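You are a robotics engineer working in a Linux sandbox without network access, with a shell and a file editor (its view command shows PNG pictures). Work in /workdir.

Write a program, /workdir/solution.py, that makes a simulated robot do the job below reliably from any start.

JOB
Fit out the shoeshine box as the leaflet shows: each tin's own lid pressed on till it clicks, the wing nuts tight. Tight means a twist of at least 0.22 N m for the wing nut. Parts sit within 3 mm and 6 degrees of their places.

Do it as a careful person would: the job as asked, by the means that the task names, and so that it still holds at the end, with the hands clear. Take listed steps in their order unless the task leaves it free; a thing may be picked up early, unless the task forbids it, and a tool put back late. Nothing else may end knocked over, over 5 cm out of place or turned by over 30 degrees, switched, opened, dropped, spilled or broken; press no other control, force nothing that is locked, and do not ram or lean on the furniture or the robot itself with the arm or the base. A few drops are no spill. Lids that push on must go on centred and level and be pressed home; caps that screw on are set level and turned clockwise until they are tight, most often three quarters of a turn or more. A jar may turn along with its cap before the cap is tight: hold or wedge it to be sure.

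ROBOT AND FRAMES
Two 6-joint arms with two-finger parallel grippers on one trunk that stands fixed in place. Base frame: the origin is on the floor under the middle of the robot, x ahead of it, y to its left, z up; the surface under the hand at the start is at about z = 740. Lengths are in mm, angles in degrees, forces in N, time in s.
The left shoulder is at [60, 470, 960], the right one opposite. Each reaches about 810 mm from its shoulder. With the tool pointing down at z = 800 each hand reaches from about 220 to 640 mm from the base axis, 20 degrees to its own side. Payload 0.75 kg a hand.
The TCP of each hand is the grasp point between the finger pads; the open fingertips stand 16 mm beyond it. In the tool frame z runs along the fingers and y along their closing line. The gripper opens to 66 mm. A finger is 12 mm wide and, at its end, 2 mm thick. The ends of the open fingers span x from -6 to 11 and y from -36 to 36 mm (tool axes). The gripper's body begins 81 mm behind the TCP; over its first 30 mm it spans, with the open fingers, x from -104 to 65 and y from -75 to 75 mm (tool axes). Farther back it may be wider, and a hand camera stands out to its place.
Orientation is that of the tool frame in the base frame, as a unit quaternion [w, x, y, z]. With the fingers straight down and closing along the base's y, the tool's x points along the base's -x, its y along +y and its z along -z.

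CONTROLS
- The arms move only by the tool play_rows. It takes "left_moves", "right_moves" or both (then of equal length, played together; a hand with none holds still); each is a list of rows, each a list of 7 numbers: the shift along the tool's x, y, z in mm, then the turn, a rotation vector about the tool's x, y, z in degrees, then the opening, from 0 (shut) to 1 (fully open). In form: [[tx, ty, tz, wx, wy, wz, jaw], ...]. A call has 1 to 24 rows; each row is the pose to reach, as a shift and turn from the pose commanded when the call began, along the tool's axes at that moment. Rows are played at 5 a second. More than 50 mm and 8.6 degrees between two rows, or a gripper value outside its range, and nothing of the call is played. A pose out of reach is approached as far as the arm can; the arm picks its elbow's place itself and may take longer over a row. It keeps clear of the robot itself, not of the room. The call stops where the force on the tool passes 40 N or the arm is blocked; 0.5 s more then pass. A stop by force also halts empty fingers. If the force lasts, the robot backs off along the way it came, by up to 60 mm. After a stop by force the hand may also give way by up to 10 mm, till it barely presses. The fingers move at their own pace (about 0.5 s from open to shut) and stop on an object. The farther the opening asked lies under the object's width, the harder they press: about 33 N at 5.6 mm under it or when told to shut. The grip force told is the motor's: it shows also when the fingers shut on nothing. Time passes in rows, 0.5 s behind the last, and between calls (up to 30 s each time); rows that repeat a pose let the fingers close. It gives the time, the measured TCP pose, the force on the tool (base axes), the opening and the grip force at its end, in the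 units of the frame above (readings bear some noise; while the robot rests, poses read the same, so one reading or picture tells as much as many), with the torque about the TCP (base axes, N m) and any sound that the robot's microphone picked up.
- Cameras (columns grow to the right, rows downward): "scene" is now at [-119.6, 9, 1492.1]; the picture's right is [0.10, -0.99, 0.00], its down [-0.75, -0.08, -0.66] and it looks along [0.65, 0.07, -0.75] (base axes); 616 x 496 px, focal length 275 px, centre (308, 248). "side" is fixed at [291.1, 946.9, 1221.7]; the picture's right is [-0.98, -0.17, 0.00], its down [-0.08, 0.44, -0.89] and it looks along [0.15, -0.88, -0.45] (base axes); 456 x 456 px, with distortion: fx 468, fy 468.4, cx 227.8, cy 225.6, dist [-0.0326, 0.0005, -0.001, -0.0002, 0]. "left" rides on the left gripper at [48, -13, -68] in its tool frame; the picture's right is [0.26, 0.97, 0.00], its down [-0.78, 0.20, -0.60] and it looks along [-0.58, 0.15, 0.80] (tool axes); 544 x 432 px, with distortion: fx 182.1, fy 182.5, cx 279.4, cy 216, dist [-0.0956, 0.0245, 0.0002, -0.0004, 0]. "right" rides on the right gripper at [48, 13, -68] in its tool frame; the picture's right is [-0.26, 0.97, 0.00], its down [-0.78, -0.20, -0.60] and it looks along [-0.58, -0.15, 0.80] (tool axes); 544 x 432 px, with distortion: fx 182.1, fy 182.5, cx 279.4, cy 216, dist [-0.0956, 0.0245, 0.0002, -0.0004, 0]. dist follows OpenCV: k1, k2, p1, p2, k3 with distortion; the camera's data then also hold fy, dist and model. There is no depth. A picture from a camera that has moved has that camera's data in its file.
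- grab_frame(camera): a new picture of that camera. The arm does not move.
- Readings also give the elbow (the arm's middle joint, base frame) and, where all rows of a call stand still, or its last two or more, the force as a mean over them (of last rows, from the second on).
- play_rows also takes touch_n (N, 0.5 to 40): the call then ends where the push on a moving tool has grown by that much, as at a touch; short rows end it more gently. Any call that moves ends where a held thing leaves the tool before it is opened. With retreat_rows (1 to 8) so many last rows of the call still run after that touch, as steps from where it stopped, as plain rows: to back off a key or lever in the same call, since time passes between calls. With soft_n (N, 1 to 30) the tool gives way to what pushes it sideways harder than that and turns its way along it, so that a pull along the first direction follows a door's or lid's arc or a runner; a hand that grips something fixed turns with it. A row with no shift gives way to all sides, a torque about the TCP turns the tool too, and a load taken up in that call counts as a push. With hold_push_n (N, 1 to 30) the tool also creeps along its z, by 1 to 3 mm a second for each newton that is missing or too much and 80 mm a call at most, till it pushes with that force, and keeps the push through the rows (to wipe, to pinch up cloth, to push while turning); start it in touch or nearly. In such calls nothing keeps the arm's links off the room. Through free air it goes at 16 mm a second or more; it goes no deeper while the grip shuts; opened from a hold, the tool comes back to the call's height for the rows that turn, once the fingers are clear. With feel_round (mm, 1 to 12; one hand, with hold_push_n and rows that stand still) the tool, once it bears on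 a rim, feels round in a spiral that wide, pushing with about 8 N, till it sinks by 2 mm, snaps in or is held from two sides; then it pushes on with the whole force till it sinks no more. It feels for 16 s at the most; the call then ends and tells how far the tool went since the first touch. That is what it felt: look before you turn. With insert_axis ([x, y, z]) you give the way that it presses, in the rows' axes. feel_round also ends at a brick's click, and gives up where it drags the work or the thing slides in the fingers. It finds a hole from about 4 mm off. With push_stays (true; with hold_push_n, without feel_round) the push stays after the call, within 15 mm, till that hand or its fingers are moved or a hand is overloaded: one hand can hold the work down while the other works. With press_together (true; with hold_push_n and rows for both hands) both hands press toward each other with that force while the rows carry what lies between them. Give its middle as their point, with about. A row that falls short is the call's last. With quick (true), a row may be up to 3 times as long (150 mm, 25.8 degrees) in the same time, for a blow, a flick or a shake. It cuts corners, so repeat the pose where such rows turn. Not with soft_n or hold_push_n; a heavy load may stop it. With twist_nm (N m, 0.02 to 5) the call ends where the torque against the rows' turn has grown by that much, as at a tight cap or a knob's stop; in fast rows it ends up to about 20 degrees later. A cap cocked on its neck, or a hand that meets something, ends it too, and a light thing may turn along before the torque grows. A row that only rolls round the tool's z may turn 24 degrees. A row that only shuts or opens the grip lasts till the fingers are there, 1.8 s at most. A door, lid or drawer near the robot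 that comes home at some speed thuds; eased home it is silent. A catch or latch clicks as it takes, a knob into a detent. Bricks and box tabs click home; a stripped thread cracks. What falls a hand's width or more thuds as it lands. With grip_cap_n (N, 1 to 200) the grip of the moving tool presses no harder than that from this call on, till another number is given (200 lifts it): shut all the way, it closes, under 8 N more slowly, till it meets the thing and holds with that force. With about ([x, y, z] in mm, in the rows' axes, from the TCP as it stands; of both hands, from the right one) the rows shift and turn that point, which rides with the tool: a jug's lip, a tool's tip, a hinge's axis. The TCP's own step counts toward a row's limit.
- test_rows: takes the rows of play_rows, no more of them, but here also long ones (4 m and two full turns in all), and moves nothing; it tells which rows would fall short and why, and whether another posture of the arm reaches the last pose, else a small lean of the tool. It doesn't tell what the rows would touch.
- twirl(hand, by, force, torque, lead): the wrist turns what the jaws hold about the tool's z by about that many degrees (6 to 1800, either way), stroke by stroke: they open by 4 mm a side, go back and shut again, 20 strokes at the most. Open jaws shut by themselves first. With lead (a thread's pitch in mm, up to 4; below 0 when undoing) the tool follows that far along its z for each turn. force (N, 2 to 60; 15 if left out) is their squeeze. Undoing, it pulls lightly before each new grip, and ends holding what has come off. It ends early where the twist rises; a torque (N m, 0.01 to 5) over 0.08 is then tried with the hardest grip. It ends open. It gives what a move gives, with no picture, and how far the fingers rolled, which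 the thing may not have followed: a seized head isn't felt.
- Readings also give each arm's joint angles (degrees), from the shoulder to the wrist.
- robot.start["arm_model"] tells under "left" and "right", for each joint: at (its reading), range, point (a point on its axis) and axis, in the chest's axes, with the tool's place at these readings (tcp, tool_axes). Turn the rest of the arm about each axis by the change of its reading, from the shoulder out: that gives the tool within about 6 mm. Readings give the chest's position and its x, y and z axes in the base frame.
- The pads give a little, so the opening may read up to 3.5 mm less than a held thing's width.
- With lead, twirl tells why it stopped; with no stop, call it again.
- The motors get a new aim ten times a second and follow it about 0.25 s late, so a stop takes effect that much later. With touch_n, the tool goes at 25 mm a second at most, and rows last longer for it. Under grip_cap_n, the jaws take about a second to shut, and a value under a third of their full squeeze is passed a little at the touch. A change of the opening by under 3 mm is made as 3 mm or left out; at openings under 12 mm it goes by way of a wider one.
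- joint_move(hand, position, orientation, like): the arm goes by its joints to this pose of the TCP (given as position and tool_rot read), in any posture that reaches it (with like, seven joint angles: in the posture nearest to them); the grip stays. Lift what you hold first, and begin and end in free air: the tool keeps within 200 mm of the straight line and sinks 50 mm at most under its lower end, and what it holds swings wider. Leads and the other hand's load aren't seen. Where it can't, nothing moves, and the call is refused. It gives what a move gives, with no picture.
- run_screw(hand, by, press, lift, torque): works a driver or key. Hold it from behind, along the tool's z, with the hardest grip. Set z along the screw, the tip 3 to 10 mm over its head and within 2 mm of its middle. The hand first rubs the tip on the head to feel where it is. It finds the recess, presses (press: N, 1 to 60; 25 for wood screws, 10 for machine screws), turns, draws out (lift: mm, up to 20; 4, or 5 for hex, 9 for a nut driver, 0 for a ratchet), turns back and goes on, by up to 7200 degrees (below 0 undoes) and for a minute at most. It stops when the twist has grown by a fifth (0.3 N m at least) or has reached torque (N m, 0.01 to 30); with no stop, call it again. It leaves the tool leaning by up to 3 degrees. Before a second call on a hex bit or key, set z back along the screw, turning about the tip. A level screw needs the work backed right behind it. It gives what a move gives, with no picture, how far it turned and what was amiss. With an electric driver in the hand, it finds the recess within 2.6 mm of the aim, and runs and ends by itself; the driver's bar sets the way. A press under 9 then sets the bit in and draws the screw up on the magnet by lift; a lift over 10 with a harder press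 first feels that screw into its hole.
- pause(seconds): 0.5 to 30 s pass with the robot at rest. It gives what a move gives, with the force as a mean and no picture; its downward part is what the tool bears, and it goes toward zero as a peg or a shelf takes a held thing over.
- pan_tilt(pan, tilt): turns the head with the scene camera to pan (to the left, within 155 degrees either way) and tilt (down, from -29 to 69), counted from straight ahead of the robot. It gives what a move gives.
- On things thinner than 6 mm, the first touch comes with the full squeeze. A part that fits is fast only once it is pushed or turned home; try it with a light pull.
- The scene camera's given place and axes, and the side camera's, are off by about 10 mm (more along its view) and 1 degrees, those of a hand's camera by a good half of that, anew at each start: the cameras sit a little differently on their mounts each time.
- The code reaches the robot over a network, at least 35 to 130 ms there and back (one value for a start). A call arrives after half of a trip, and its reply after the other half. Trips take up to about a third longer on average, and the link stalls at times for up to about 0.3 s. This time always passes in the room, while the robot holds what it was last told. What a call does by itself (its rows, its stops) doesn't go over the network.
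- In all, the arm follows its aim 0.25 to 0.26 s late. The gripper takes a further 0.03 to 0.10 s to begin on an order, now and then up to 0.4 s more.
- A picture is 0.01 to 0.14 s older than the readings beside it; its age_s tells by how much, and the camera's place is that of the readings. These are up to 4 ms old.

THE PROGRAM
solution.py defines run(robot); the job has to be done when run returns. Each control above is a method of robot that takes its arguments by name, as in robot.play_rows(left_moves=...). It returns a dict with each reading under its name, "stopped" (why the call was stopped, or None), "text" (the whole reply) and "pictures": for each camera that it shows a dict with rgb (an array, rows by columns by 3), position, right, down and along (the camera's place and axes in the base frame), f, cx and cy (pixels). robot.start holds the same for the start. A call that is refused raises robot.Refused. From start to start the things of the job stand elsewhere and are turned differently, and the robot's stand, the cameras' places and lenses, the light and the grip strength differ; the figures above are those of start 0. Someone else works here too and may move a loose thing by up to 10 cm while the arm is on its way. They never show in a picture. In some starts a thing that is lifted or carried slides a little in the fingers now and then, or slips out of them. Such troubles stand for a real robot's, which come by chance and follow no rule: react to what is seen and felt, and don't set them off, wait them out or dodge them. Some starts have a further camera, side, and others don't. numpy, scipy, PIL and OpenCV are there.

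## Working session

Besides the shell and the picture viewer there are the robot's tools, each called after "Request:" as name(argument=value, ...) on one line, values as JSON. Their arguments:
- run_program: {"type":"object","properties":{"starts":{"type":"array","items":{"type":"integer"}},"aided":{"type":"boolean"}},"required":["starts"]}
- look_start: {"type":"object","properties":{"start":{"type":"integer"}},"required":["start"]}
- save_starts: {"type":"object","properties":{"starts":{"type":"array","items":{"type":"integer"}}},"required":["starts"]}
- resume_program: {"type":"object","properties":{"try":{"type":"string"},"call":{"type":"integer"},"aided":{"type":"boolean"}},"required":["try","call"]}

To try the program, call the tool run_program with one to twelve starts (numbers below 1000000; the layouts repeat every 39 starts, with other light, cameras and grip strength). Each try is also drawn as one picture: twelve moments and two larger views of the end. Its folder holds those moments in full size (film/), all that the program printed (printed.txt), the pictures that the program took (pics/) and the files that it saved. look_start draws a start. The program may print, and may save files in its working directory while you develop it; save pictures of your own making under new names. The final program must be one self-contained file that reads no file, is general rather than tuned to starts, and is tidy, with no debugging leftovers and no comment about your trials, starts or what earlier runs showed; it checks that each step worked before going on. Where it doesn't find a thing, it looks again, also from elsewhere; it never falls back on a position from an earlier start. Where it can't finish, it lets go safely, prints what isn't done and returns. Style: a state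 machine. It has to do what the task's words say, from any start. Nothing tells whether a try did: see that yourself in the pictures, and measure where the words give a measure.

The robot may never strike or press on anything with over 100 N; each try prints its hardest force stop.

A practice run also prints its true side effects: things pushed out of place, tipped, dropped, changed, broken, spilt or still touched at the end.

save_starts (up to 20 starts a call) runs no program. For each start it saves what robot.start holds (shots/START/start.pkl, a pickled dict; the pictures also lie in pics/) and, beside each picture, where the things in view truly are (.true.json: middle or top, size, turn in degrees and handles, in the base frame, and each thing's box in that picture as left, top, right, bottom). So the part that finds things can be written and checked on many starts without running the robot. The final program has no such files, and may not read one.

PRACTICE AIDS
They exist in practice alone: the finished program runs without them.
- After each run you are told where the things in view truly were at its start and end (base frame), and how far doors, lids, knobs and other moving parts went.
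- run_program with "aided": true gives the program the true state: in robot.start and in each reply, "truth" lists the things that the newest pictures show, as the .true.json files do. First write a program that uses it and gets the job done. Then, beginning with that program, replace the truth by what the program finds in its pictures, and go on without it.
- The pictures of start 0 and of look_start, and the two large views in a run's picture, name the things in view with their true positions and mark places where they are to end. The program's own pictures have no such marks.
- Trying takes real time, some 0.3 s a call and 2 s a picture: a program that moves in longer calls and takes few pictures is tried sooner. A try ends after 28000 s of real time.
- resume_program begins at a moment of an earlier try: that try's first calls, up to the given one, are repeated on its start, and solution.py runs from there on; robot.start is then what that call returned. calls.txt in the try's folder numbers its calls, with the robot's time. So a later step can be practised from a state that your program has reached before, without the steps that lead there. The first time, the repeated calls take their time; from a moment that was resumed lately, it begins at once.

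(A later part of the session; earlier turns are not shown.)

Request:
run_program(starts=[40,41,42,43,44,45,46,47,48,49,50,52], aided=true)

```text
start 40: the program ran to its end; ended at 56 s after 42 calls; force stops 0; side effects: none; picture: runs/008_start40/film.png
truly, at the start (base frame, mm): shoeshine box middle [559.0, -81.0, 815.0], turned -178.0 degrees; long divider middle [454.0, -217.0, 764.0], turned 3.0 degrees; short divider middle [456.0, -259.0, 764.0], turned 3.0 degrees; short divider middle [458.0, -301.0, 764.0], turned 3.0 degrees; small black polish tin middle [597.0, 92.0, 751.0], turned -104.0 degrees; small brown polish tin middle [405.0, 411.0, 751.0], turned -179.0 degrees; small neutral polish tin middle [501.0, 174.0, 751.0], turned 43.0 degrees; blue-capped bottle middle [441.0, 526.0, 784.0], turned -80.0 degrees; red-capped bottle middle [478.0, 368.0, 784.0], turned 157.0 degrees; round dauber middle [592.0, -309.0, 782.0], turned 174.0 degrees; round dauber middle [452.0, -521.0, 782.0], turned 61.0 degrees; footrest bar middle [355.0, 0.0, 748.0], turned -90.0 degrees; rubber-topped foot pad middle [458.0, -391.0, 760.0], turned -3.0 degrees; black tin lid middle [322.0, 458.0, 745.0], turned 163.0 degrees; brown tin lid middle [395.0, 283.0, 745.0], turned -101.0 degrees; neutral tin lid middle [562.0, 361.0, 745.0], turned -138.0 degrees
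truly, at the end (base frame, mm): shoeshine box middle [559.0, -81.0, 815.0], turned -178.0 degrees; long divider middle [454.0, -217.0, 764.0], turned 3.0 degrees; short divider middle [456.0, -259.0, 764.0], turned 3.0 degrees; short divider middle [458.0, -301.0, 764.0], turned 3.0 degrees; small black polish tin middle [597.0, 92.0, 751.0], turned -104.0 degrees; small brown polish tin middle [405.0, 411.0, 751.0], turned -179.0 degrees; small neutral polish tin middle [501.0, 174.0, 751.0], turned 43.0 degrees; blue-capped bottle middle [441.0, 526.0, 784.0], turned -80.0 degrees; red-capped bottle middle [478.0, 368.0, 784.0], turned 157.0 degrees; round dauber middle [592.0, -309.0, 782.0], turned 174.0 degrees; round dauber middle [452.0, -521.0, 782.0], turned 61.0 degrees; footrest bar middle [355.0, 0.0, 748.0], turned -90.0 degrees; rubber-topped foot pad middle [458.0, -391.0, 760.0], turned -3.0 degrees; black tin lid middle [322.0, 458.0, 745.0], turned 163.0 degrees; brown tin lid middle [395.0, 283.0, 745.0], turned -101.0 degrees; neutral tin lid middle [562.0, 361.0, 745.0], turned -138.0 degrees

start 41: the program ran to its end; ended at 58 s after 42 calls; force stops 0; side effects: none; picture: runs/008_start41/film.png
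truly, at the start (base frame, mm): shoeshine box middle [565.0, -16.0, 815.0], turned 22.0 degrees; long divider middle [541.0, -222.0, 764.0], turned -15.0 degrees; short divider middle [530.0, -263.0, 764.0], turned -15.0 degrees; short divider middle [519.0, -304.0, 764.0], turned -15.0 degrees; small black polish tin middle [531.0, 248.0, 751.0], turned 82.0 degrees; small brown polish tin middle [562.0, 480.0, 751.0], turned 74.0 degrees; small neutral polish tin middle [427.0, 203.0, 751.0], turned 61.0 degrees; blue-capped bottle middle [650.0, 263.0, 784.0], turned 4.0 degrees; red-capped bottle middle [561.0, 177.0, 784.0], turned 162.0 degrees; round dauber middle [314.0, -341.0, 782.0], turned -179.0 degrees; round dauber middle [574.0, -516.0, 782.0], turned -54.0 degrees; footrest bar middle [326.0, 41.0, 748.0], turned -86.0 degrees; rubber-topped foot pad middle [462.0, -400.0, 760.0], turned 0.0 degrees; black tin lid middle [651.0, 367.0, 745.0], turned -112.0 degrees; brown tin lid middle [376.0, 363.0, 745.0], turned -66.0 degrees; neutral tin lid middle [443.0, 478.0, 745.0], turned -14.0 degrees
truly, at the end (base frame, mm): shoeshine box middle [565.0, -16.0, 815.0], turned 22.0 degrees; long divider middle [541.0, -222.0, 764.0], turned -15.0 degrees; short divider middle [530.0, -263.0, 764.0], turned -15.0 degrees; short divider middle [519.0, -304.0, 764.0], turned -15.0 degrees; small black polish tin middle [531.0, 248.0, 751.0], turned 82.0 degrees; small brown polish tin middle [562.0, 480.0, 751.0], turned 74.0 degrees; small neutral polish tin middle [427.0, 203.0, 751.0], turned 61.0 degrees; blue-capped bottle middle [650.0, 263.0, 784.0], turned 4.0 degrees; red-capped bottle middle [561.0, 177.0, 784.0], turned 162.0 degrees;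 round dauber middle [314.0, -341.0, 782.0], turned -179.0 degrees; round dauber middle [574.0, -516.0, 782.0], turned -54.0 degrees; footrest bar middle [326.0, 41.0, 748.0], turned -86.0 degrees; rubber-topped foot pad middle [462.0, -400.0, 760.0], turned 0.0 degrees; black tin lid middle [651.0, 367.0, 745.0], turned -112.0 degrees; brown tin lid middle [376.0, 363.0, 745.0], turned -66.0 degrees; neutral tin lid middle [443.0, 478.0, 745.0], turned -14.0 degrees

start 42: the program ran to its end; ended at 56 s after 42 calls; force stops 0; side effects: none; picture: runs/008_start42/film.png
truly, at the start (base frame, mm): shoeshine box middle [477.0, 56.0, 815.0], turned -97.0 degrees; long divider middle [471.0, -162.0, 764.0], turned 1.0 degrees; short divider middle [472.0, -204.0, 764.0], turned 1.0 degrees; short divider middle [472.0, -246.0, 764.0], turned 1.0 degrees; small black polish tin middle [412.0, 482.0, 751.0], turned -41.0 degrees; small brown polish tin middle [495.0, 534.0, 751.0], turned -3.0 degrees; small neutral polish tin middle [405.0, 305.0, 751.0], turned -76.0 degrees; blue-capped bottle middle [501.0, 375.0, 784.0], turned -117.0 degrees; red-capped bottle middle [643.0, 111.0, 784.0], turned -2.0 degrees; round dauber middle [619.0, -82.0, 782.0], turned 12.0 degrees; round dauber middle [619.0, -215.0, 782.0], turned 109.0 degrees; footrest bar middle [288.0, 101.0, 748.0], turned -82.0 degrees; rubber-topped foot pad middle [371.0, -400.0, 758.0], turned 124.0 degrees; black tin lid middle [312.0, 597.0, 745.0], turned 176.0 degrees; brown tin lid middle [560.0, 275.0, 745.0], turned -154.0 degrees; neutral tin lid middle [311.0, 410.0, 745.0], turned -83.0 degrees
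truly, at the end (base frame, mm): shoeshine box middle [477.0, 56.0, 815.0], turned -97.0 degrees; long divider middle [471.0, -162.0, 764.0], turned 1.0 degrees; short divider middle [472.0, -204.0, 764.0], turned 1.0 degrees; short divider middle [472.0, -246.0, 764.0], turned 1.0 degrees; small black polish tin middle [412.0, 482.0, 751.0], turned -41.0 degrees; small brown polish tin middle [495.0, 534.0, 751.0], turned -3.0 degrees; small neutral polish tin middle [405.0, 305.0, 751.0], turned -76.0 degrees; blue-capped bottle middle [501.0, 375.0, 784.0], turned -117.0 degrees; red-capped bottle middle [643.0, 111.0, 784.0], turned -2.0 degrees; round dauber middle [619.0, -82.0, 782.0], turned 12.0 degrees; round dauber middle [619.0, -215.0, 782.0], turned 109.0 degrees; footrest bar middle [288.0, 101.0, 748.0], turned -82.0 degrees; rubber-topped foot pad middle [371.0, -400.0, 758.0], turned 124.0 degrees; black tin lid middle [312.0, 597.0, 745.0], turned 176.0 degrees; brown tin lid middle [560.0, 275.0, 745.0], turned -154.0 degrees; neutral tin lid middle [311.0, 410.0, 745.0], turned -83.0 degrees

start 43: the program ran to its end; ended at 56 s after 42 calls; force stops 0; side effects: none; picture: runs/008_start43/film.png
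truly, at the start (base frame, mm): shoeshine box middle [619.0, -62.0, 815.0], turned 5.0 degrees; long divider middle [545.0, -203.0, 764.0], turned -3.0 degrees; short divider middle [544.0, -245.0, 764.0], turned -3.0 degrees; short divider middle [542.0, -286.0, 764.0], turned -3.0 degrees; small black polish tin middle [387.0, 445.0, 751.0], turned 55.0 degrees; small brown polish tin middle [559.0, 486.0, 751.0], turned -156.0 degrees; small neutral polish tin middle [488.0, 97.0, 751.0], turned 31.0 degrees; blue-capped bottle middle [610.0, 159.0, 784.0], turned -66.0 degrees; red-capped bottle middle [603.0, 225.0, 784.0], turned 153.0 degrees; round dauber middle [671.0, -247.0, 782.0], turned 99.0 degrees; round dauber middle [735.0, -232.0, 782.0], turned 92.0 degrees; footrest bar middle [405.0, 0.0, 748.0], turned -90.0 degrees; rubber-topped foot pad middle [546.0, -509.0, 756.0], turned -84.0 degrees; black tin lid middle [547.0, 393.0, 745.0], turned 20.0 degrees; brown tin lid middle [720.0, 217.0, 745.0], turned -152.0 degrees; neutral tin lid middle [486.0, 286.0, 745.0], turned 150.0 degrees
truly, at the end (base frame, mm): shoeshine box middle [619.0, -62.0, 815.0], turned 5.0 degrees; long divider middle [545.0, -203.0, 764.0], turned -3.0 degrees; short divider middle [544.0, -245.0, 764.0], turned -3.0 degrees; short divider middle [542.0, -286.0, 764.0], turned -3.0 degrees; small black polish tin middle [387.0, 445.0, 751.0], turned 55.0 degrees; small brown polish tin middle [559.0, 486.0, 751.0], turned -156.0 degrees; small neutral polish tin middle [488.0, 97.0, 751.0], turned 31.0 degrees; blue-capped bottle middle [610.0, 159.0, 784.0], turned -66.0 degrees; red-capped bottle middle [603.0, 225.0, 784.0], turned 153.0 degrees; round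 dauber middle [671.0, -247.0, 782.0], turned 99.0 degrees; round dauber middle [735.0, -232.0, 782.0], turned 92.0 degrees; footrest bar middle [405.0, 0.0, 748.0], turned -90.0 degrees; rubber-topped foot pad middle [546.0, -509.0, 756.0], turned -84.0 degrees; black tin lid middle [547.0, 393.0, 745.0], turned 20.0 degrees; brown tin lid middle [720.0, 217.0, 745.0], turned -152.0 degrees; neutral tin lid middle [486.0, 286.0, 745.0], turned 150.0 degrees

start 44: the program ran to its end; ended at 60 s after 42 calls; force stops 0; side effects: none; picture: runs/008_start44/film.png
truly, at the start (base frame, mm): shoeshine box middle [605.0, 84.0, 815.0], turned -89.0 degrees; long divider middle [407.0, -150.0, 764.0], turned 2.0 degrees; short divider middle [409.0, -192.0, 764.0], turned 2.0 degrees; short divider middle [410.0, -234.0, 764.0], turned 2.0 degrees; small black polish tin middle [601.0, 371.0, 751.0], turned 48.0 degrees; small brown polish tin middle [289.0, 281.0, 751.0], turned -97.0 degrees; small neutral polish tin middle [391.0, 321.0, 751.0], turned -95.0 degrees; blue-capped bottle middle [397.0, 442.0, 784.0], turned 35.0 degrees; red-capped bottle middle [476.0, 291.0, 784.0], turned -76.0 degrees; round dauber middle [429.0, 7.0, 782.0], turned 171.0 degrees; round dauber middle [645.0, -126.0, 782.0], turned -149.0 degrees; footrest bar middle [312.0, 65.0, 748.0], turned -91.0 degrees; rubber-topped foot pad middle [520.0, -443.0, 753.0], turned 153.0 degrees; black tin lid middle [320.0, 552.0, 745.0], turned -170.0 degrees; brown tin lid middle [292.0, 430.0, 745.0], turned -66.0 degrees; neutral tin lid middle [407.0, 114.0, 745.0], turned -6.0 degrees
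truly, at the end (base frame, mm): shoeshine box middle [605.0, 84.0, 815.0], turned -89.0 degrees; long divider middle [407.0, -150.0, 764.0], turned 2.0 degrees; short divider middle [409.0, -192.0, 764.0], turned 2.0 degrees; short divider middle [410.0, -234.0, 764.0], turned 2.0 degrees; small black polish tin middle [601.0, 371.0, 751.0], turned 48.0 degrees; small brown polish tin middle [289.0, 281.0, 751.0], turned -97.0 degrees; small neutral polish tin middle [391.0, 321.0, 751.0], turned -95.0 degrees; blue-capped bottle middle [397.0, 442.0, 784.0], turned 35.0 degrees; red-capped bottle middle [476.0, 291.0, 784.0], turned -76.0 degrees; round dauber middle [429.0, 7.0, 782.0], turned 171.0 degrees; round dauber middle [645.0, -126.0, 782.0], turned -149.0 degrees; footrest bar middle [312.0, 65.0, 748.0], turned -91.0 degrees; rubber-topped foot pad middle [520.0, -443.0, 753.0], turned 153.0 degrees; black tin lid middle [320.0, 552.0, 745.0], turned -170.0 degrees; brown tin lid middle [292.0, 430.0, 745.0], turned -66.0 degrees; neutral tin lid middle [407.0, 114.0, 745.0], turned -6.0 degrees

start 45: the program ran to its end; ended at 57 s after 42 calls; force stops 0; side effects: none; picture: runs/008_start45/film.png
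truly, at the start (base frame, mm): shoeshine box middle [470.0, -17.0, 815.0], turned 90.0 degrees; long divider middle [468.0, -256.0, 764.0], turned -1.0 degrees; short divider middle [467.0, -298.0, 764.0], turned -1.0 degrees; short divider middle [466.0, -340.0, 764.0], turned -1.0 degrees; small black polish tin middle [314.0, 478.0, 751.0], turned 54.0 degrees; small brown polish tin middle [611.0, 187.0, 751.0], turned -53.0 degrees; small neutral polish tin middle [642.0, 354.0, 751.0], turned 74.0 degrees; blue-capped bottle middle [503.0, 261.0, 784.0], turned -129.0 degrees; red-capped bottle middle [620.0, -70.0, 784.0], turned -121.0 degrees; round dauber middle [677.0, -336.0, 782.0], turned -153.0 degrees; round dauber middle [269.0, -387.0, 782.0], turned 145.0 degrees; footrest bar middle [277.0, -80.0, 748.0], turned -89.0 degrees; rubber-topped foot pad middle [622.0, -538.0, 756.0], turned -49.0 degrees; black tin lid middle [421.0, 322.0, 745.0], turned -156.0 degrees; brown tin lid middle [270.0, 220.0, 745.0], turned -75.0 degrees; neutral tin lid middle [361.0, 200.0, 745.0], turned 63.0 degrees
truly, at the end (base frame, mm): shoeshine box middle [470.0, -17.0, 815.0], turned 90.0 degrees; long divider middle [468.0, -256.0, 764.0], turned -1.0 degrees; short divider middle [467.0, -298.0, 764.0], turned -1.0 degrees; short divider middle [466.0, -340.0, 764.0], turned -1.0 degrees; small black polish tin middle [314.0, 478.0, 751.0], turned 54.0 degrees; small brown polish tin middle [611.0, 187.0, 751.0], turned -53.0 degrees; small neutral polish tin middle [642.0, 354.0, 751.0], turned 74.0 degrees; blue-capped bottle middle [503.0, 261.0, 784.0], turned -129.0 degrees; red-capped bottle middle [620.0, -70.0, 784.0], turned -121.0 degrees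; round dauber middle [677.0, -336.0, 782.0], turned -153.0 degrees; round dauber middle [269.0, -387.0, 782.0], turned 145.0 degrees; footrest bar middle [277.0, -80.0, 748.0], turned -89.0 degrees; rubber-topped foot pad middle [622.0, -538.0, 756.0], turned -49.0 degrees; black tin lid middle [421.0, 322.0, 745.0], turned -156.0 degrees; brown tin lid middle [270.0, 220.0, 745.0], turned -75.0 degrees; neutral tin lid middle [361.0, 200.0, 745.0], turned 63.0 degrees

start 46: the program ran to its end; ended at 60 s after 42 calls; force stops 0; side effects: none; picture: runs/008_start46/film.png
truly, at the start (base frame, mm): shoeshine box middle [524.0, -21.0, 815.0], turned -11.0 degrees; long divider middle [455.0, -170.0, 764.0], turned 0.0 degrees; short divider middle [455.0, -212.0, 764.0], turned 0.0 degrees; short divider middle [455.0, -254.0, 764.0], turned 0.0 degrees; small black polish tin middle [370.0, 349.0, 751.0], turned -20.0 degrees; small brown polish tin middle [397.0, 263.0, 751.0], turned -173.0 degrees; small neutral polish tin middle [629.0, 397.0, 751.0], turned -46.0 degrees; blue-capped bottle middle [384.0, 167.0, 784.0], turned -44.0 degrees; red-capped bottle middle [314.0, 506.0, 784.0], turned -7.0 degrees; round dauber middle [319.0, -259.0, 782.0], turned -120.0 degrees; round dauber middle [654.0, -287.0, 782.0], turned 62.0 degrees; footrest bar middle [297.0, 34.0, 748.0], turned -89.0 degrees; rubber-topped foot pad middle [583.0, -376.0, 759.0], turned -86.0 degrees; black tin lid middle [528.0, 480.0, 745.0], turned 10.0 degrees; brown tin lid middle [515.0, 236.0, 745.0], turned -80.0 degrees; neutral tin lid middle [528.0, 385.0, 745.0], turned -157.0 degrees
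truly, at the end (base frame, mm): shoeshine box middle [524.0, -21.0, 815.0], turned -11.0 degrees; long divider middle [455.0, -170.0, 764.0], turned 0.0 degrees; short divider middle [455.0, -212.0, 764.0], turned 0.0 degrees; short divider middle [455.0, -254.0, 764.0], turned 0.0 degrees; small black polish tin middle [370.0, 349.0, 751.0], turned -20.0 degrees; small brown polish tin middle [397.0, 263.0, 751.0], turned -173.0 degrees; small neutral polish tin middle [629.0, 397.0, 751.0], turned -46.0 degrees; blue-capped bottle middle [384.0, 167.0, 784.0], turned -44.0 degrees; red-capped bottle middle [314.0, 506.0, 784.0], turned -7.0 degrees; round dauber middle [319.0, -259.0, 782.0], turned -120.0 degrees; round dauber middle [654.0, -287.0, 782.0], turned 62.0 degrees; footrest bar middle [297.0, 34.0, 748.0], turned -89.0 degrees; rubber-topped foot pad middle [583.0, -376.0, 759.0], turned -86.0 degrees; black tin lid middle [528.0, 480.0, 745.0], turned 10.0 degrees; brown tin lid middle [515.0, 236.0, 745.0], turned -80.0 degrees; neutral tin lid middle [528.0, 385.0, 745.0], turned -157.0 degrees

start 47: the program ran to its end; ended at 56 s after 42 calls; force stops 0; side effects: none; picture: runs/008_start47/film.png
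truly, at the start (base frame, mm): shoeshine box middle [527.0, 35.0, 815.0], turned -40.0 degrees; long divider middle [451.0, -178.0, 764.0], turned -1.0 degrees; short divider middle [451.0, -220.0, 764.0], turned -1.0 degrees; short divider middle [450.0, -262.0, 764.0], turned -1.0 degrees; small black polish tin middle [640.0, 269.0, 751.0], turned -128.0 degrees; small brown polish tin middle [512.0, 522.0, 751.0], turned -48.0 degrees; small neutral polish tin middle [417.0, 416.0, 751.0], turned -60.0 degrees; blue-capped bottle middle [506.0, 418.0, 784.0], turned 52.0 degrees; red-capped bottle middle [499.0, 323.0, 784.0], turned -141.0 degrees; round dauber middle [705.0, -273.0, 782.0], turned -142.0 degrees; round dauber middle [460.0, -464.0, 782.0], turned -109.0 degrees; footrest bar middle [286.0, 16.0, 748.0], turned -90.0 degrees; rubber-topped foot pad middle [374.0, -360.0, 760.0], turned 3.0 degrees; black tin lid middle [357.0, 547.0, 745.0], turned 74.0 degrees; brown tin lid middle [334.0, 254.0, 745.0], turned 60.0 degrees; neutral tin lid middle [286.0, 367.0, 745.0], turned -105.0 degrees
truly, at the end (base frame, mm): shoeshine box middle [527.0, 35.0, 815.0], turned -40.0 degrees; long divider middle [451.0, -178.0, 764.0], turned -1.0 degrees; short divider middle [451.0, -220.0, 764.0], turned -1.0 degrees; short divider middle [450.0, -262.0, 764.0], turned -1.0 degrees; small black polish tin middle [640.0, 269.0, 751.0], turned -128.0 degrees; small brown polish tin middle [512.0, 522.0, 751.0], turned -48.0 degrees; small neutral polish tin middle [417.0, 416.0, 751.0], turned -60.0 degrees; blue-capped bottle middle [506.0, 418.0, 784.0], turned 52.0 degrees; red-capped bottle middle [499.0, 323.0, 784.0], turned -141.0 degrees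; round dauber middle [705.0, -273.0, 782.0], turned -142.0 degrees; round dauber middle [460.0, -464.0, 782.0], turned -109.0 degrees; footrest bar middle [286.0, 16.0, 748.0], turned -90.0 degrees; rubber-topped foot pad middle [374.0, -360.0, 760.0], turned 3.0 degrees; black tin lid middle [357.0, 547.0, 745.0], turned 74.0 degrees; brown tin lid middle [334.0, 254.0, 745.0], turned 60.0 degrees; neutral tin lid middle [286.0, 367.0, 745.0], turned -105.0 degrees

start 48: the program ran to its end; ended at 55 s after 42 calls; force stops 0; side effects: none; picture: runs/008_start48/film.png
truly, at the start (base frame, mm): shoeshine box middle [529.0, 47.0, 815.0], turned 73.0 degrees; long divider middle [483.0, -171.0, 764.0], turned 6.0 degrees; short divider middle [488.0, -212.0, 764.0], turned 6.0 degrees; short divider middle [492.0, -254.0, 764.0], turned 6.0 degrees; small black polish tin middle [510.0, 303.0, 751.0], turned -21.0 degrees; small brown polish tin middle [638.0, 301.0, 751.0], turned 31.0 degrees; small neutral polish tin middle [420.0, 307.0, 751.0], turned -101.0 degrees; blue-capped bottle middle [650.0, 447.0, 784.0], turned -118.0 degrees; red-capped bottle middle [426.0, 592.0, 784.0], turned 81.0 degrees; round dauber middle [572.0, -429.0, 782.0], turned 140.0 degrees; round dauber middle [717.0, -194.0, 782.0], turned -75.0 degrees; footrest bar middle [308.0, 37.0, 748.0], turned 80.0 degrees; rubber-topped foot pad middle [659.0, -309.0, 753.0], turned -105.0 degrees; black tin lid middle [289.0, 490.0, 745.0], turned -113.0 degrees; brown tin lid middle [282.0, 304.0, 745.0], turned -78.0 degrees; neutral tin lid middle [541.0, 460.0, 745.0], turned 27.0 degrees
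truly, at the end (base frame, mm): shoeshine box middle [529.0, 47.0, 815.0], turned 73.0 degrees; long divider middle [483.0, -171.0, 764.0], turned 6.0 degrees; short divider middle [488.0, -212.0, 764.0], turned 6.0 degrees; short divider middle [492.0, -254.0, 764.0], turned 6.0 degrees; small black polish tin middle [510.0, 303.0, 751.0], turned -21.0 degrees; small brown polish tin middle [638.0, 301.0, 751.0], turned 31.0 degrees; small neutral polish tin middle [420.0, 307.0, 751.0], turned -101.0 degrees; blue-capped bottle middle [650.0, 447.0, 784.0], turned -118.0 degrees; red-capped bottle middle [426.0, 592.0, 784.0], turned 81.0 degrees; round dauber middle [572.0, -429.0, 782.0], turned 140.0 degrees; round dauber middle [717.0, -194.0, 782.0], turned -75.0 degrees; footrest bar middle [308.0, 37.0, 748.0], turned 80.0 degrees; rubber-topped foot pad middle [659.0, -309.0, 753.0], turned -105.0 degrees; black tin lid middle [289.0, 490.0, 745.0], turned -113.0 degrees; brown tin lid middle [282.0, 304.0, 745.0], turned -78.0 degrees; neutral tin lid middle [541.0, 460.0, 745.0], turned 27.0 degrees

start 49: the program ran to its end; ended at 57 s after 42 calls; force stops 0; side effects: none; picture: runs/008_start49/film.png
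truly, at the start (base frame, mm): shoeshine box middle [622.0, 68.0, 815.0], turned 18.0 degrees; long divider middle [523.0, -145.0, 764.0], turned 7.0 degrees; short divider middle [528.0, -186.0, 764.0], turned 7.0 degrees; short divider middle [534.0, -228.0, 764.0], turned 7.0 degrees; small black polish tin middle [701.0, 266.0, 751.0], turned 166.0 degrees; small brown polish tin middle [523.0, 484.0, 751.0], turned 172.0 degrees; small neutral polish tin middle [522.0, 347.0, 751.0], turned -17.0 degrees; blue-capped bottle middle [609.0, 544.0, 784.0], turned -149.0 degrees; red-capped bottle middle [536.0, 256.0, 784.0], turned 124.0 degrees; round dauber middle [719.0, -193.0, 782.0], turned 160.0 degrees; round dauber middle [574.0, -471.0, 782.0], turned 128.0 degrees; footrest bar middle [381.0, 88.0, 748.0], turned -88.0 degrees; rubber-topped foot pad middle [439.0, -375.0, 760.0], turned 141.0 degrees; black tin lid middle [622.0, 393.0, 745.0], turned -95.0 degrees; brown tin lid middle [392.0, 321.0, 745.0], turned -171.0 degrees; neutral tin lid middle [398.0, 473.0, 745.0], turned 163.0 degrees
truly, at the end (base frame, mm): shoeshine box middle [622.0, 68.0, 815.0], turned 18.0 degrees; long divider middle [523.0, -145.0, 764.0], turned 7.0 degrees; short divider middle [528.0, -186.0, 764.0], turned 7.0 degrees; short divider middle [534.0, -228.0, 764.0], turned 7.0 degrees; small black polish tin middle [701.0, 266.0, 751.0], turned 166.0 degrees; small brown polish tin middle [523.0, 484.0, 751.0], turned 172.0 degrees; small neutral polish tin middle [522.0, 347.0, 751.0], turned -17.0 degrees; blue-capped bottle middle [609.0, 544.0, 784.0], turned -149.0 degrees; red-capped bottle middle [536.0, 256.0, 784.0], turned 124.0 degrees; round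 dauber middle [719.0, -193.0, 782.0], turned 160.0 degrees; round dauber middle [574.0, -471.0, 782.0], turned 128.0 degrees; footrest bar middle [381.0, 88.0, 748.0], turned -88.0 degrees; rubber-topped foot pad middle [439.0, -375.0, 760.0], turned 141.0 degrees; black tin lid middle [622.0, 393.0, 745.0], turned -95.0 degrees; brown tin lid middle [392.0, 321.0, 745.0], turned -171.0 degrees; neutral tin lid middle [398.0, 473.0, 745.0], turned 163.0 degrees

start 50: the program ran to its end; ended at 58 s after 42 calls; force stops 0; side effects: none; picture: runs/008_start50/film.png
truly, at the start (base frame, mm): shoeshine box middle [523.0, 55.0, 815.0], turned -96.0 degrees; long divider middle [461.0, -152.0, 764.0], turned -3.0 degrees; short divider middle [459.0, -194.0, 764.0], turned -3.0 degrees; short divider middle [456.0, -236.0, 764.0], turned -3.0 degrees; small black polish tin middle [457.0, 390.0, 751.0], turned -120.0 degrees; small brown polish tin middle [319.0, 474.0, 751.0], turned 88.0 degrees; small neutral polish tin middle [430.0, 274.0, 751.0], turned -84.0 degrees; blue-capped bottle middle [608.0, 269.0, 784.0], turned 132.0 degrees; red-capped bottle middle [499.0, 304.0, 784.0], turned 98.0 degrees; round dauber middle [596.0, -246.0, 782.0], turned -56.0 degrees; round dauber middle [488.0, -412.0, 782.0], turned 0.0 degrees; footrest bar middle [301.0, 227.0, 748.0], turned 103.0 degrees; rubber-topped foot pad middle [383.0, -411.0, 756.0], turned 50.0 degrees; black tin lid middle [504.0, 562.0, 745.0], turned 89.0 degrees; brown tin lid middle [611.0, 354.0, 745.0], turned 32.0 degrees; neutral tin lid middle [659.0, 483.0, 745.0], turned 110.0 degrees
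truly, at the end (base frame, mm): shoeshine box middle [523.0, 55.0, 815.0], turned -96.0 degrees; long divider middle [461.0, -152.0, 764.0], turned -3.0 degrees; short divider middle [459.0, -194.0, 764.0], turned -3.0 degrees; short divider middle [456.0, -236.0, 764.0], turned -3.0 degrees; small black polish tin middle [457.0, 390.0, 751.0], turned -120.0 degrees; small brown polish tin middle [319.0, 474.0, 751.0], turned 88.0 degrees; small neutral polish tin middle [430.0, 274.0, 751.0], turned -84.0 degrees; blue-capped bottle middle [608.0, 269.0, 784.0], turned 132.0 degrees; red-capped bottle middle [499.0, 304.0, 784.0], turned 98.0 degrees; round dauber middle [596.0, -246.0, 782.0], turned -56.0 degrees; round dauber middle [488.0, -412.0, 782.0], turned 0.0 degrees; footrest bar middle [301.0, 227.0, 748.0], turned 103.0 degrees; rubber-topped foot pad middle [383.0, -411.0, 756.0], turned 50.0 degrees; black tin lid middle [504.0, 562.0, 745.0], turned 89.0 degrees; brown tin lid middle [611.0, 354.0, 745.0], turned 32.0 degrees; neutral tin lid middle [659.0, 483.0, 745.0], turned 110.0 degrees

start 52: the program ran to its end; ended at 59 s after 42 calls; force stops 0; side effects: none; picture: runs/008_start52/film.png
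truly, at the start (base frame, mm): shoeshine box middle [567.0, -14.0, 815.0], turned -94.0 degrees; long divider middle [533.0, -218.0, 764.0], turned 2.0 degrees; short divider middle [535.0, -260.0, 764.0], turned 2.0 degrees; short divider middle [536.0, -302.0, 764.0], turned 2.0 degrees; small black polish tin middle [505.0, 238.0, 751.0], turned -125.0 degrees; small brown polish tin middle [614.0, 279.0, 751.0], turned -63.0 degrees; small neutral polish tin middle [449.0, 339.0, 751.0], turned 87.0 degrees; blue-capped bottle middle [775.0, 288.0, 784.0], turned 7.0 degrees; red-capped bottle middle [542.0, 369.0, 784.0], turned -64.0 degrees; round dauber middle [523.0, -504.0, 782.0], turned -9.0 degrees; round dauber middle [710.0, -358.0, 782.0], turned -48.0 degrees; footrest bar middle [345.0, 5.0, 748.0], turned -95.0 degrees; rubber-topped foot pad middle [345.0, -328.0, 753.0], turned 70.0 degrees; black tin lid middle [368.0, 389.0, 745.0], turned 99.0 degrees; brown tin lid middle [362.0, 267.0, 745.0], turned 105.0 degrees; neutral tin lid middle [590.0, 474.0, 745.0], turned 82.0 degrees
truly, at the end (base frame, mm): shoeshine box middle [567.0, -14.0, 815.0], turned -94.0 degrees; long divider middle [533.0, -218.0, 764.0], turned 2.0 degrees; short divider middle [535.0, -260.0, 764.0], turned 2.0 degrees; short divider middle [536.0, -302.0, 764.0], turned 2.0 degrees; small black polish tin middle [505.0, 238.0, 751.0], turned -125.0 degrees; small brown polish tin middle [614.0, 279.0, 751.0], turned -63.0 degrees; small neutral polish tin middle [449.0, 339.0, 751.0], turned 87.0 degrees; blue-capped bottle middle [775.0, 288.0, 784.0], turned 7.0 degrees; red-capped bottle middle [542.0, 369.0, 784.0], turned -64.0 degrees; round dauber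 middle [523.0, -504.0, 782.0], turned -9.0 degrees; round dauber middle [710.0, -358.0, 782.0], turned -48.0 degrees; footrest bar middle [345.0, 5.0, 748.0], turned -95.0 degrees; rubber-topped foot pad middle [345.0, -328.0, 753.0], turned 70.0 degrees; black tin lid middle [368.0, 389.0, 745.0], turned 99.0 degrees; brown tin lid middle [362.0, 267.0, 745.0], turned 105.0 degrees; neutral tin lid middle [590.0, 474.0, 745.0], turned 82.0 degrees
```

```bash
cd /workdir && ls -la . src tmp exp runs && cat src/a_geo.py
```

```text
.:
total 52
drwxr-xr-x  9 agent agent 4096 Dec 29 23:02 .
drwxr-xr-x 22 root  root  4096 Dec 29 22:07 ..
-rw-r--r--  1 agent agent 3112 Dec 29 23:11 dev.py
drwxr-xr-x  2 agent agent 4096 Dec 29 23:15 exp
drwxr-xr-x  2 agent agent 4096 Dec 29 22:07 pics
-rwxr-xr-x  1 agent agent  114 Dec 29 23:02 py
drwxr-xr-x 19 agent agent 4096 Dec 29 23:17 runs
drwxr-xr-x 41 agent agent 4096 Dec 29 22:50 shots
-rw-r--r--  1 agent agent 2725 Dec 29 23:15 solution.py
drwxr-xr-x  2 agent agent 4096 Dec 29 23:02 src
drwxr-xr-x  3 agent agent 4096 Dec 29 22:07 start0
drwxr-xr-x  2 agent agent 4096 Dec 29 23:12 tmp

exp:
total 24
drwxr-xr-x 2 agent agent 4096 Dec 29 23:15 .
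drwxr-xr-x 9 agent agent 4096 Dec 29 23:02 ..
-rw-r--r-- 1 agent agent 1571 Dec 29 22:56 e1.py
-rw-r--r-- 1 agent agent 1399 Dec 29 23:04 e2.py
-rw-r--r-- 1 agent agent  662 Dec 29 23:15 e3.py
-rw-r--r-- 1 agent agent 2063 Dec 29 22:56 lib0.py

runs:
total 76
drwxr-xr-x 19 agent agent 4096 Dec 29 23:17 .
drwxr-xr-x  9 agent agent 4096 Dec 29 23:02 ..
drwxr-xr-x  3 agent agent 4096 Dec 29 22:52 003_start13
drwxr-xr-x  4 agent agent 4096 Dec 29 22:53 004_start0
drwxr-xr-x  4 agent agent 4096 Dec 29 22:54 005_start0
drwxr-xr-x  4 agent agent 4096 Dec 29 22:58 006_start0
drwxr-xr-x  4 agent agent 4096 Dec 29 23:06 007_start0
drwxr-xr-x  4 agent agent 4096 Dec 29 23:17 008_start40
drwxr-xr-x  4 agent agent 4096 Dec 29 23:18 008_start41
drwxr-xr-x  4 agent agent 4096 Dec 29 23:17 008_start42
drwxr-xr-x  4 agent agent 4096 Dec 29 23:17 008_start43
drwxr-xr-x  4 agent agent 4096 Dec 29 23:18 008_start44
drwxr-xr-x  4 agent agent 4096 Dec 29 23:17 008_start45
drwxr-xr-x  4 agent agent 4096 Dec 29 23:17 008_start46
drwxr-xr-x  4 agent agent 4096 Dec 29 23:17 008_start47
drwxr-xr-x  4 agent agent 4096 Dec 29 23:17 008_start48
drwxr-xr-x  4 agent agent 4096 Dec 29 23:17 008_start49
drwxr-xr-x  4 agent agent 4096 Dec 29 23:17 008_start50
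drwxr-xr-x  4 agent agent 4096 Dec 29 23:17 008_start52

src:
total 32
drwxr-xr-x 2 agent agent  4096 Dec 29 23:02 .
drwxr-xr-x 9 agent agent  4096 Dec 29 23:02 ..
-rw-r--r-- 1 agent agent  4527 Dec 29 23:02 a_geo.py
-rw-r--r-- 1 agent agent 13051 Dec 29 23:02 b_vision.py

tmp:
total 281260
drwxr-xr-x 2 agent agent      4096 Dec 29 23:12 .
drwxr-xr-x 9 agent agent      4096 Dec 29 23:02 ..
-rw-r--r-- 1 agent agent   2265266 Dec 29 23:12 a.png
-rw-r--r-- 1 agent agent   2489536 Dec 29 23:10 b.png
-rw-r--r-- 1 agent agent      1211 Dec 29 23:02 b0.py
-rw-r--r-- 1 agent agent       502 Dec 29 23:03 b2.py
-rw-r--r-- 1 agent agent      2808 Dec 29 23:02 boxm.py
-rw-r--r-- 1 agent agent      1391 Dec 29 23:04 e1.py
-rw-r--r-- 1 agent agent      2866 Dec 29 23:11 fing.py
-rw-r--r-- 1 agent agent       631 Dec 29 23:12 fp.pkl
-rw-r--r-- 1 agent agent      1500 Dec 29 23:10 g1.py
-rw-r--r-- 1 agent agent      1185 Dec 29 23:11 g2.py
-rw-r--r-- 1 agent agent 135388438 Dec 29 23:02 items.pkl
-rw-r--r-- 1 agent agent 135389569 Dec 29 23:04 items2.pkl
-rw-r--r-- 1 agent agent       838 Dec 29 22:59 j.py
-rw-r--r-- 1 agent agent       360 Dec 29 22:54 l.py
-rw-r--r-- 1 agent agent       476 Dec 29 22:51 m.py
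-rw-r--r-- 1 agent agent   3751601 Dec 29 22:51 m0.png
-rw-r--r-- 1 agent agent   3825996 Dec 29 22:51 m12.png
-rw-r--r-- 1 agent agent   3801784 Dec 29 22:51 m24.png
-rw-r--r-- 1 agent agent   1004042 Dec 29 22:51 m36.png
-rw-r--r-- 1 agent agent      1251 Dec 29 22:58 mont.py
-rw-r--r-- 1 agent agent      1064 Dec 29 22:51 t.py
-rw-r--r-- 1 agent agent       967 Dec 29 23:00 zoom.py
import math

import cv2
import numpy as np
from scipy.spatial import ConvexHull
from scipy.spatial.transform import Rotation

# ---------------------------------------------------------------- rigid motions

EX, EY, EZ = np.eye(3)
DOWN = np.diag([-1.0, 1.0, -1.0])


def vec(*values):
    return np.array(values, float)


def norm(v):
    return float(np.linalg.norm(v))


def unit(v):
    return np.asarray(v, float) / max(norm(v), 1e-12)


def wrap(angle, period=360.0):
    return (angle + period / 2) % period - period / 2


def rx(angle):
    c, s = math.cos(math.radians(angle)), math.sin(math.radians(angle))
    return np.array([[1, 0, 0], [0, c, -s], [0, s, c]])


def ry(angle):
    c, s = math.cos(math.radians(angle)), math.sin(math.radians(angle))
    return np.array([[c, 0, s], [0, 1, 0], [-s, 0, c]])


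def rz(angle):
    c, s = math.cos(math.radians(angle)), math.sin(math.radians(angle))
    return np.array([[c, -s, 0], [s, c, 0], [0, 0, 1]])


def turn(rotvec):
    """The matrix of a rotation vector given in degrees."""
    return cv2.Rodrigues(np.radians(np.asarray(rotvec, float)))[0]


def rotvec(R):
    """The rotation vector of a matrix, in degrees."""
    return Rotation.from_matrix(R[:3, :3]).as_rotvec(degrees=True)


def pose(p=(0, 0, 0), R=None):
    T = np.eye(4)
    T[:3, 3] = p
    if R is not None:
        T[:3, :3] = R
    return T


def flat(x, y, z, yaw=0.0):
    return pose((x, y, z), rz(yaw))


def inv(T):
    return pose(-T[:3, :3].T @ T[:3, 3], T[:3, :3].T)


def at(T, points):
    return np.asarray(points, float) @ T[:3, :3].T + T[:3, 3]


def shifted(T, by):
    return pose(T[:3, 3] + by, T[:3, :3])


def raised(T, height):
    return shifted(T, EZ * height)


def yaw_of(T):
    return math.degrees(math.atan2(T[1, 0], T[0, 0]))


def tilt_of(T):
    return math.degrees(math.acos(min(1.0, max(-1.0, T[2, 2]))))


def step(d):
    """The small motion (shift in mm, turn in degrees) as a pose."""
    return pose(d[:3], turn(d[3:]))


def unstep(T):
    return np.r_[T[:3, 3], rotvec(T)]


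def blend(A, B, share):
    return A @ step(unstep(inv(A) @ B) * share)


def skew(v):
    return np.array([[0, -v[2], v[1]], [v[2], 0, -v[0]], [-v[1], v[0], 0]])


# ---------------------------------------------------------------- arm kinematics

SIDE = {"left": -1.0, "right": 1.0}
SHOULDER = {"left": vec(60, 470, 960), "right": vec(60, -470, 960)}
UPPER_ARM, ELBOW_BEND, FOREARM, HAND = 305.85, 11.23, 300.0, 199.7
FLANGE = np.array([[0.0, 0, 1], [0, 1, 0], [-1, 0, 0]])
JOINT_LOW = vec(-172, -100, 20, -170, -100, -170)
JOINT_HIGH = vec(172, 68, 170, 170, 122, 170)


def arm_chain(hand, q):
    """Tool pose, joint points and joint axes at the six joint angles q."""
    s = SIDE[hand]
    base = rz(s * q[0])
    elbow = SHOULDER[hand] + base @ ry(q[1] + ELBOW_BEND) @ EZ * UPPER_ARM
    fore = base @ ry(q[1] + q[2] - 90)
    wrist = elbow + fore[:, 0] * FOREARM
    rolled = fore @ rx(s * q[3])
    bent = rolled @ ry(q[4])
    tool = pose(wrist + bent[:, 0] * HAND, bent @ rx(s * q[5]) @ FLANGE)
    points = np.array([SHOULDER[hand], SHOULDER[hand], elbow, wrist, wrist, wrist])
    axes = np.array([s * EZ, base[:, 1], base[:, 1], s * fore[:, 0], rolled[:, 1], s * bent[:, 0]])
    return tool, points, axes


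def forward(hand, q):
    return arm_chain(hand, q)[0]


def jacobian(hand, q):
    """Shift (mm) and turn (degrees) of the tool, in base axes, for a degree of each joint."""
    tool, points, axes = arm_chain(hand, q)
    return np.vstack([np.cross(axes, tool[:3, 3] - points).T * math.pi / 180, axes.T])


def joints_for(hand, T):
    """Joint angles (elbow up, wrist bent down) for a tool pose; None beyond the arm's length."""
    s = SIDE[hand]
    w = T[:3, 3] - T[:3, 2] * HAND - SHOULDER[hand]
    length = norm(w)
    if not 60 < length < UPPER_ARM + FOREARM:
        return None
    heading = math.degrees(math.atan2(w[1], w[0]))
    bend = math.degrees(math.acos((length ** 2 - UPPER_ARM ** 2 - FOREARM ** 2) / (2 * UPPER_ARM * FOREARM)))
    lift = math.degrees(math.acos((length ** 2 + UPPER_ARM ** 2 - FOREARM ** 2) / (2 * UPPER_ARM * length)))
    q1 = math.degrees(math.atan2(math.hypot(w[0], w[1]), w[2])) - lift - ELBOW_BEND
    q2 = bend + ELBOW_BEND
    M = (rz(heading) @ ry(q1 + q2 - 90)).T @ T[:3, :3] @ FLANGE.T
    q4 = math.degrees(math.acos(min(1.0, max(-1.0, M[0, 0]))))
    q3 = math.degrees(math.atan2(M[1, 0], -M[2, 0]))
    q5 = math.degrees(math.atan2(M[0, 1], M[0, 2]))
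    return vec(s * heading, q1, q2, s * q3, q4, s * q5)
```

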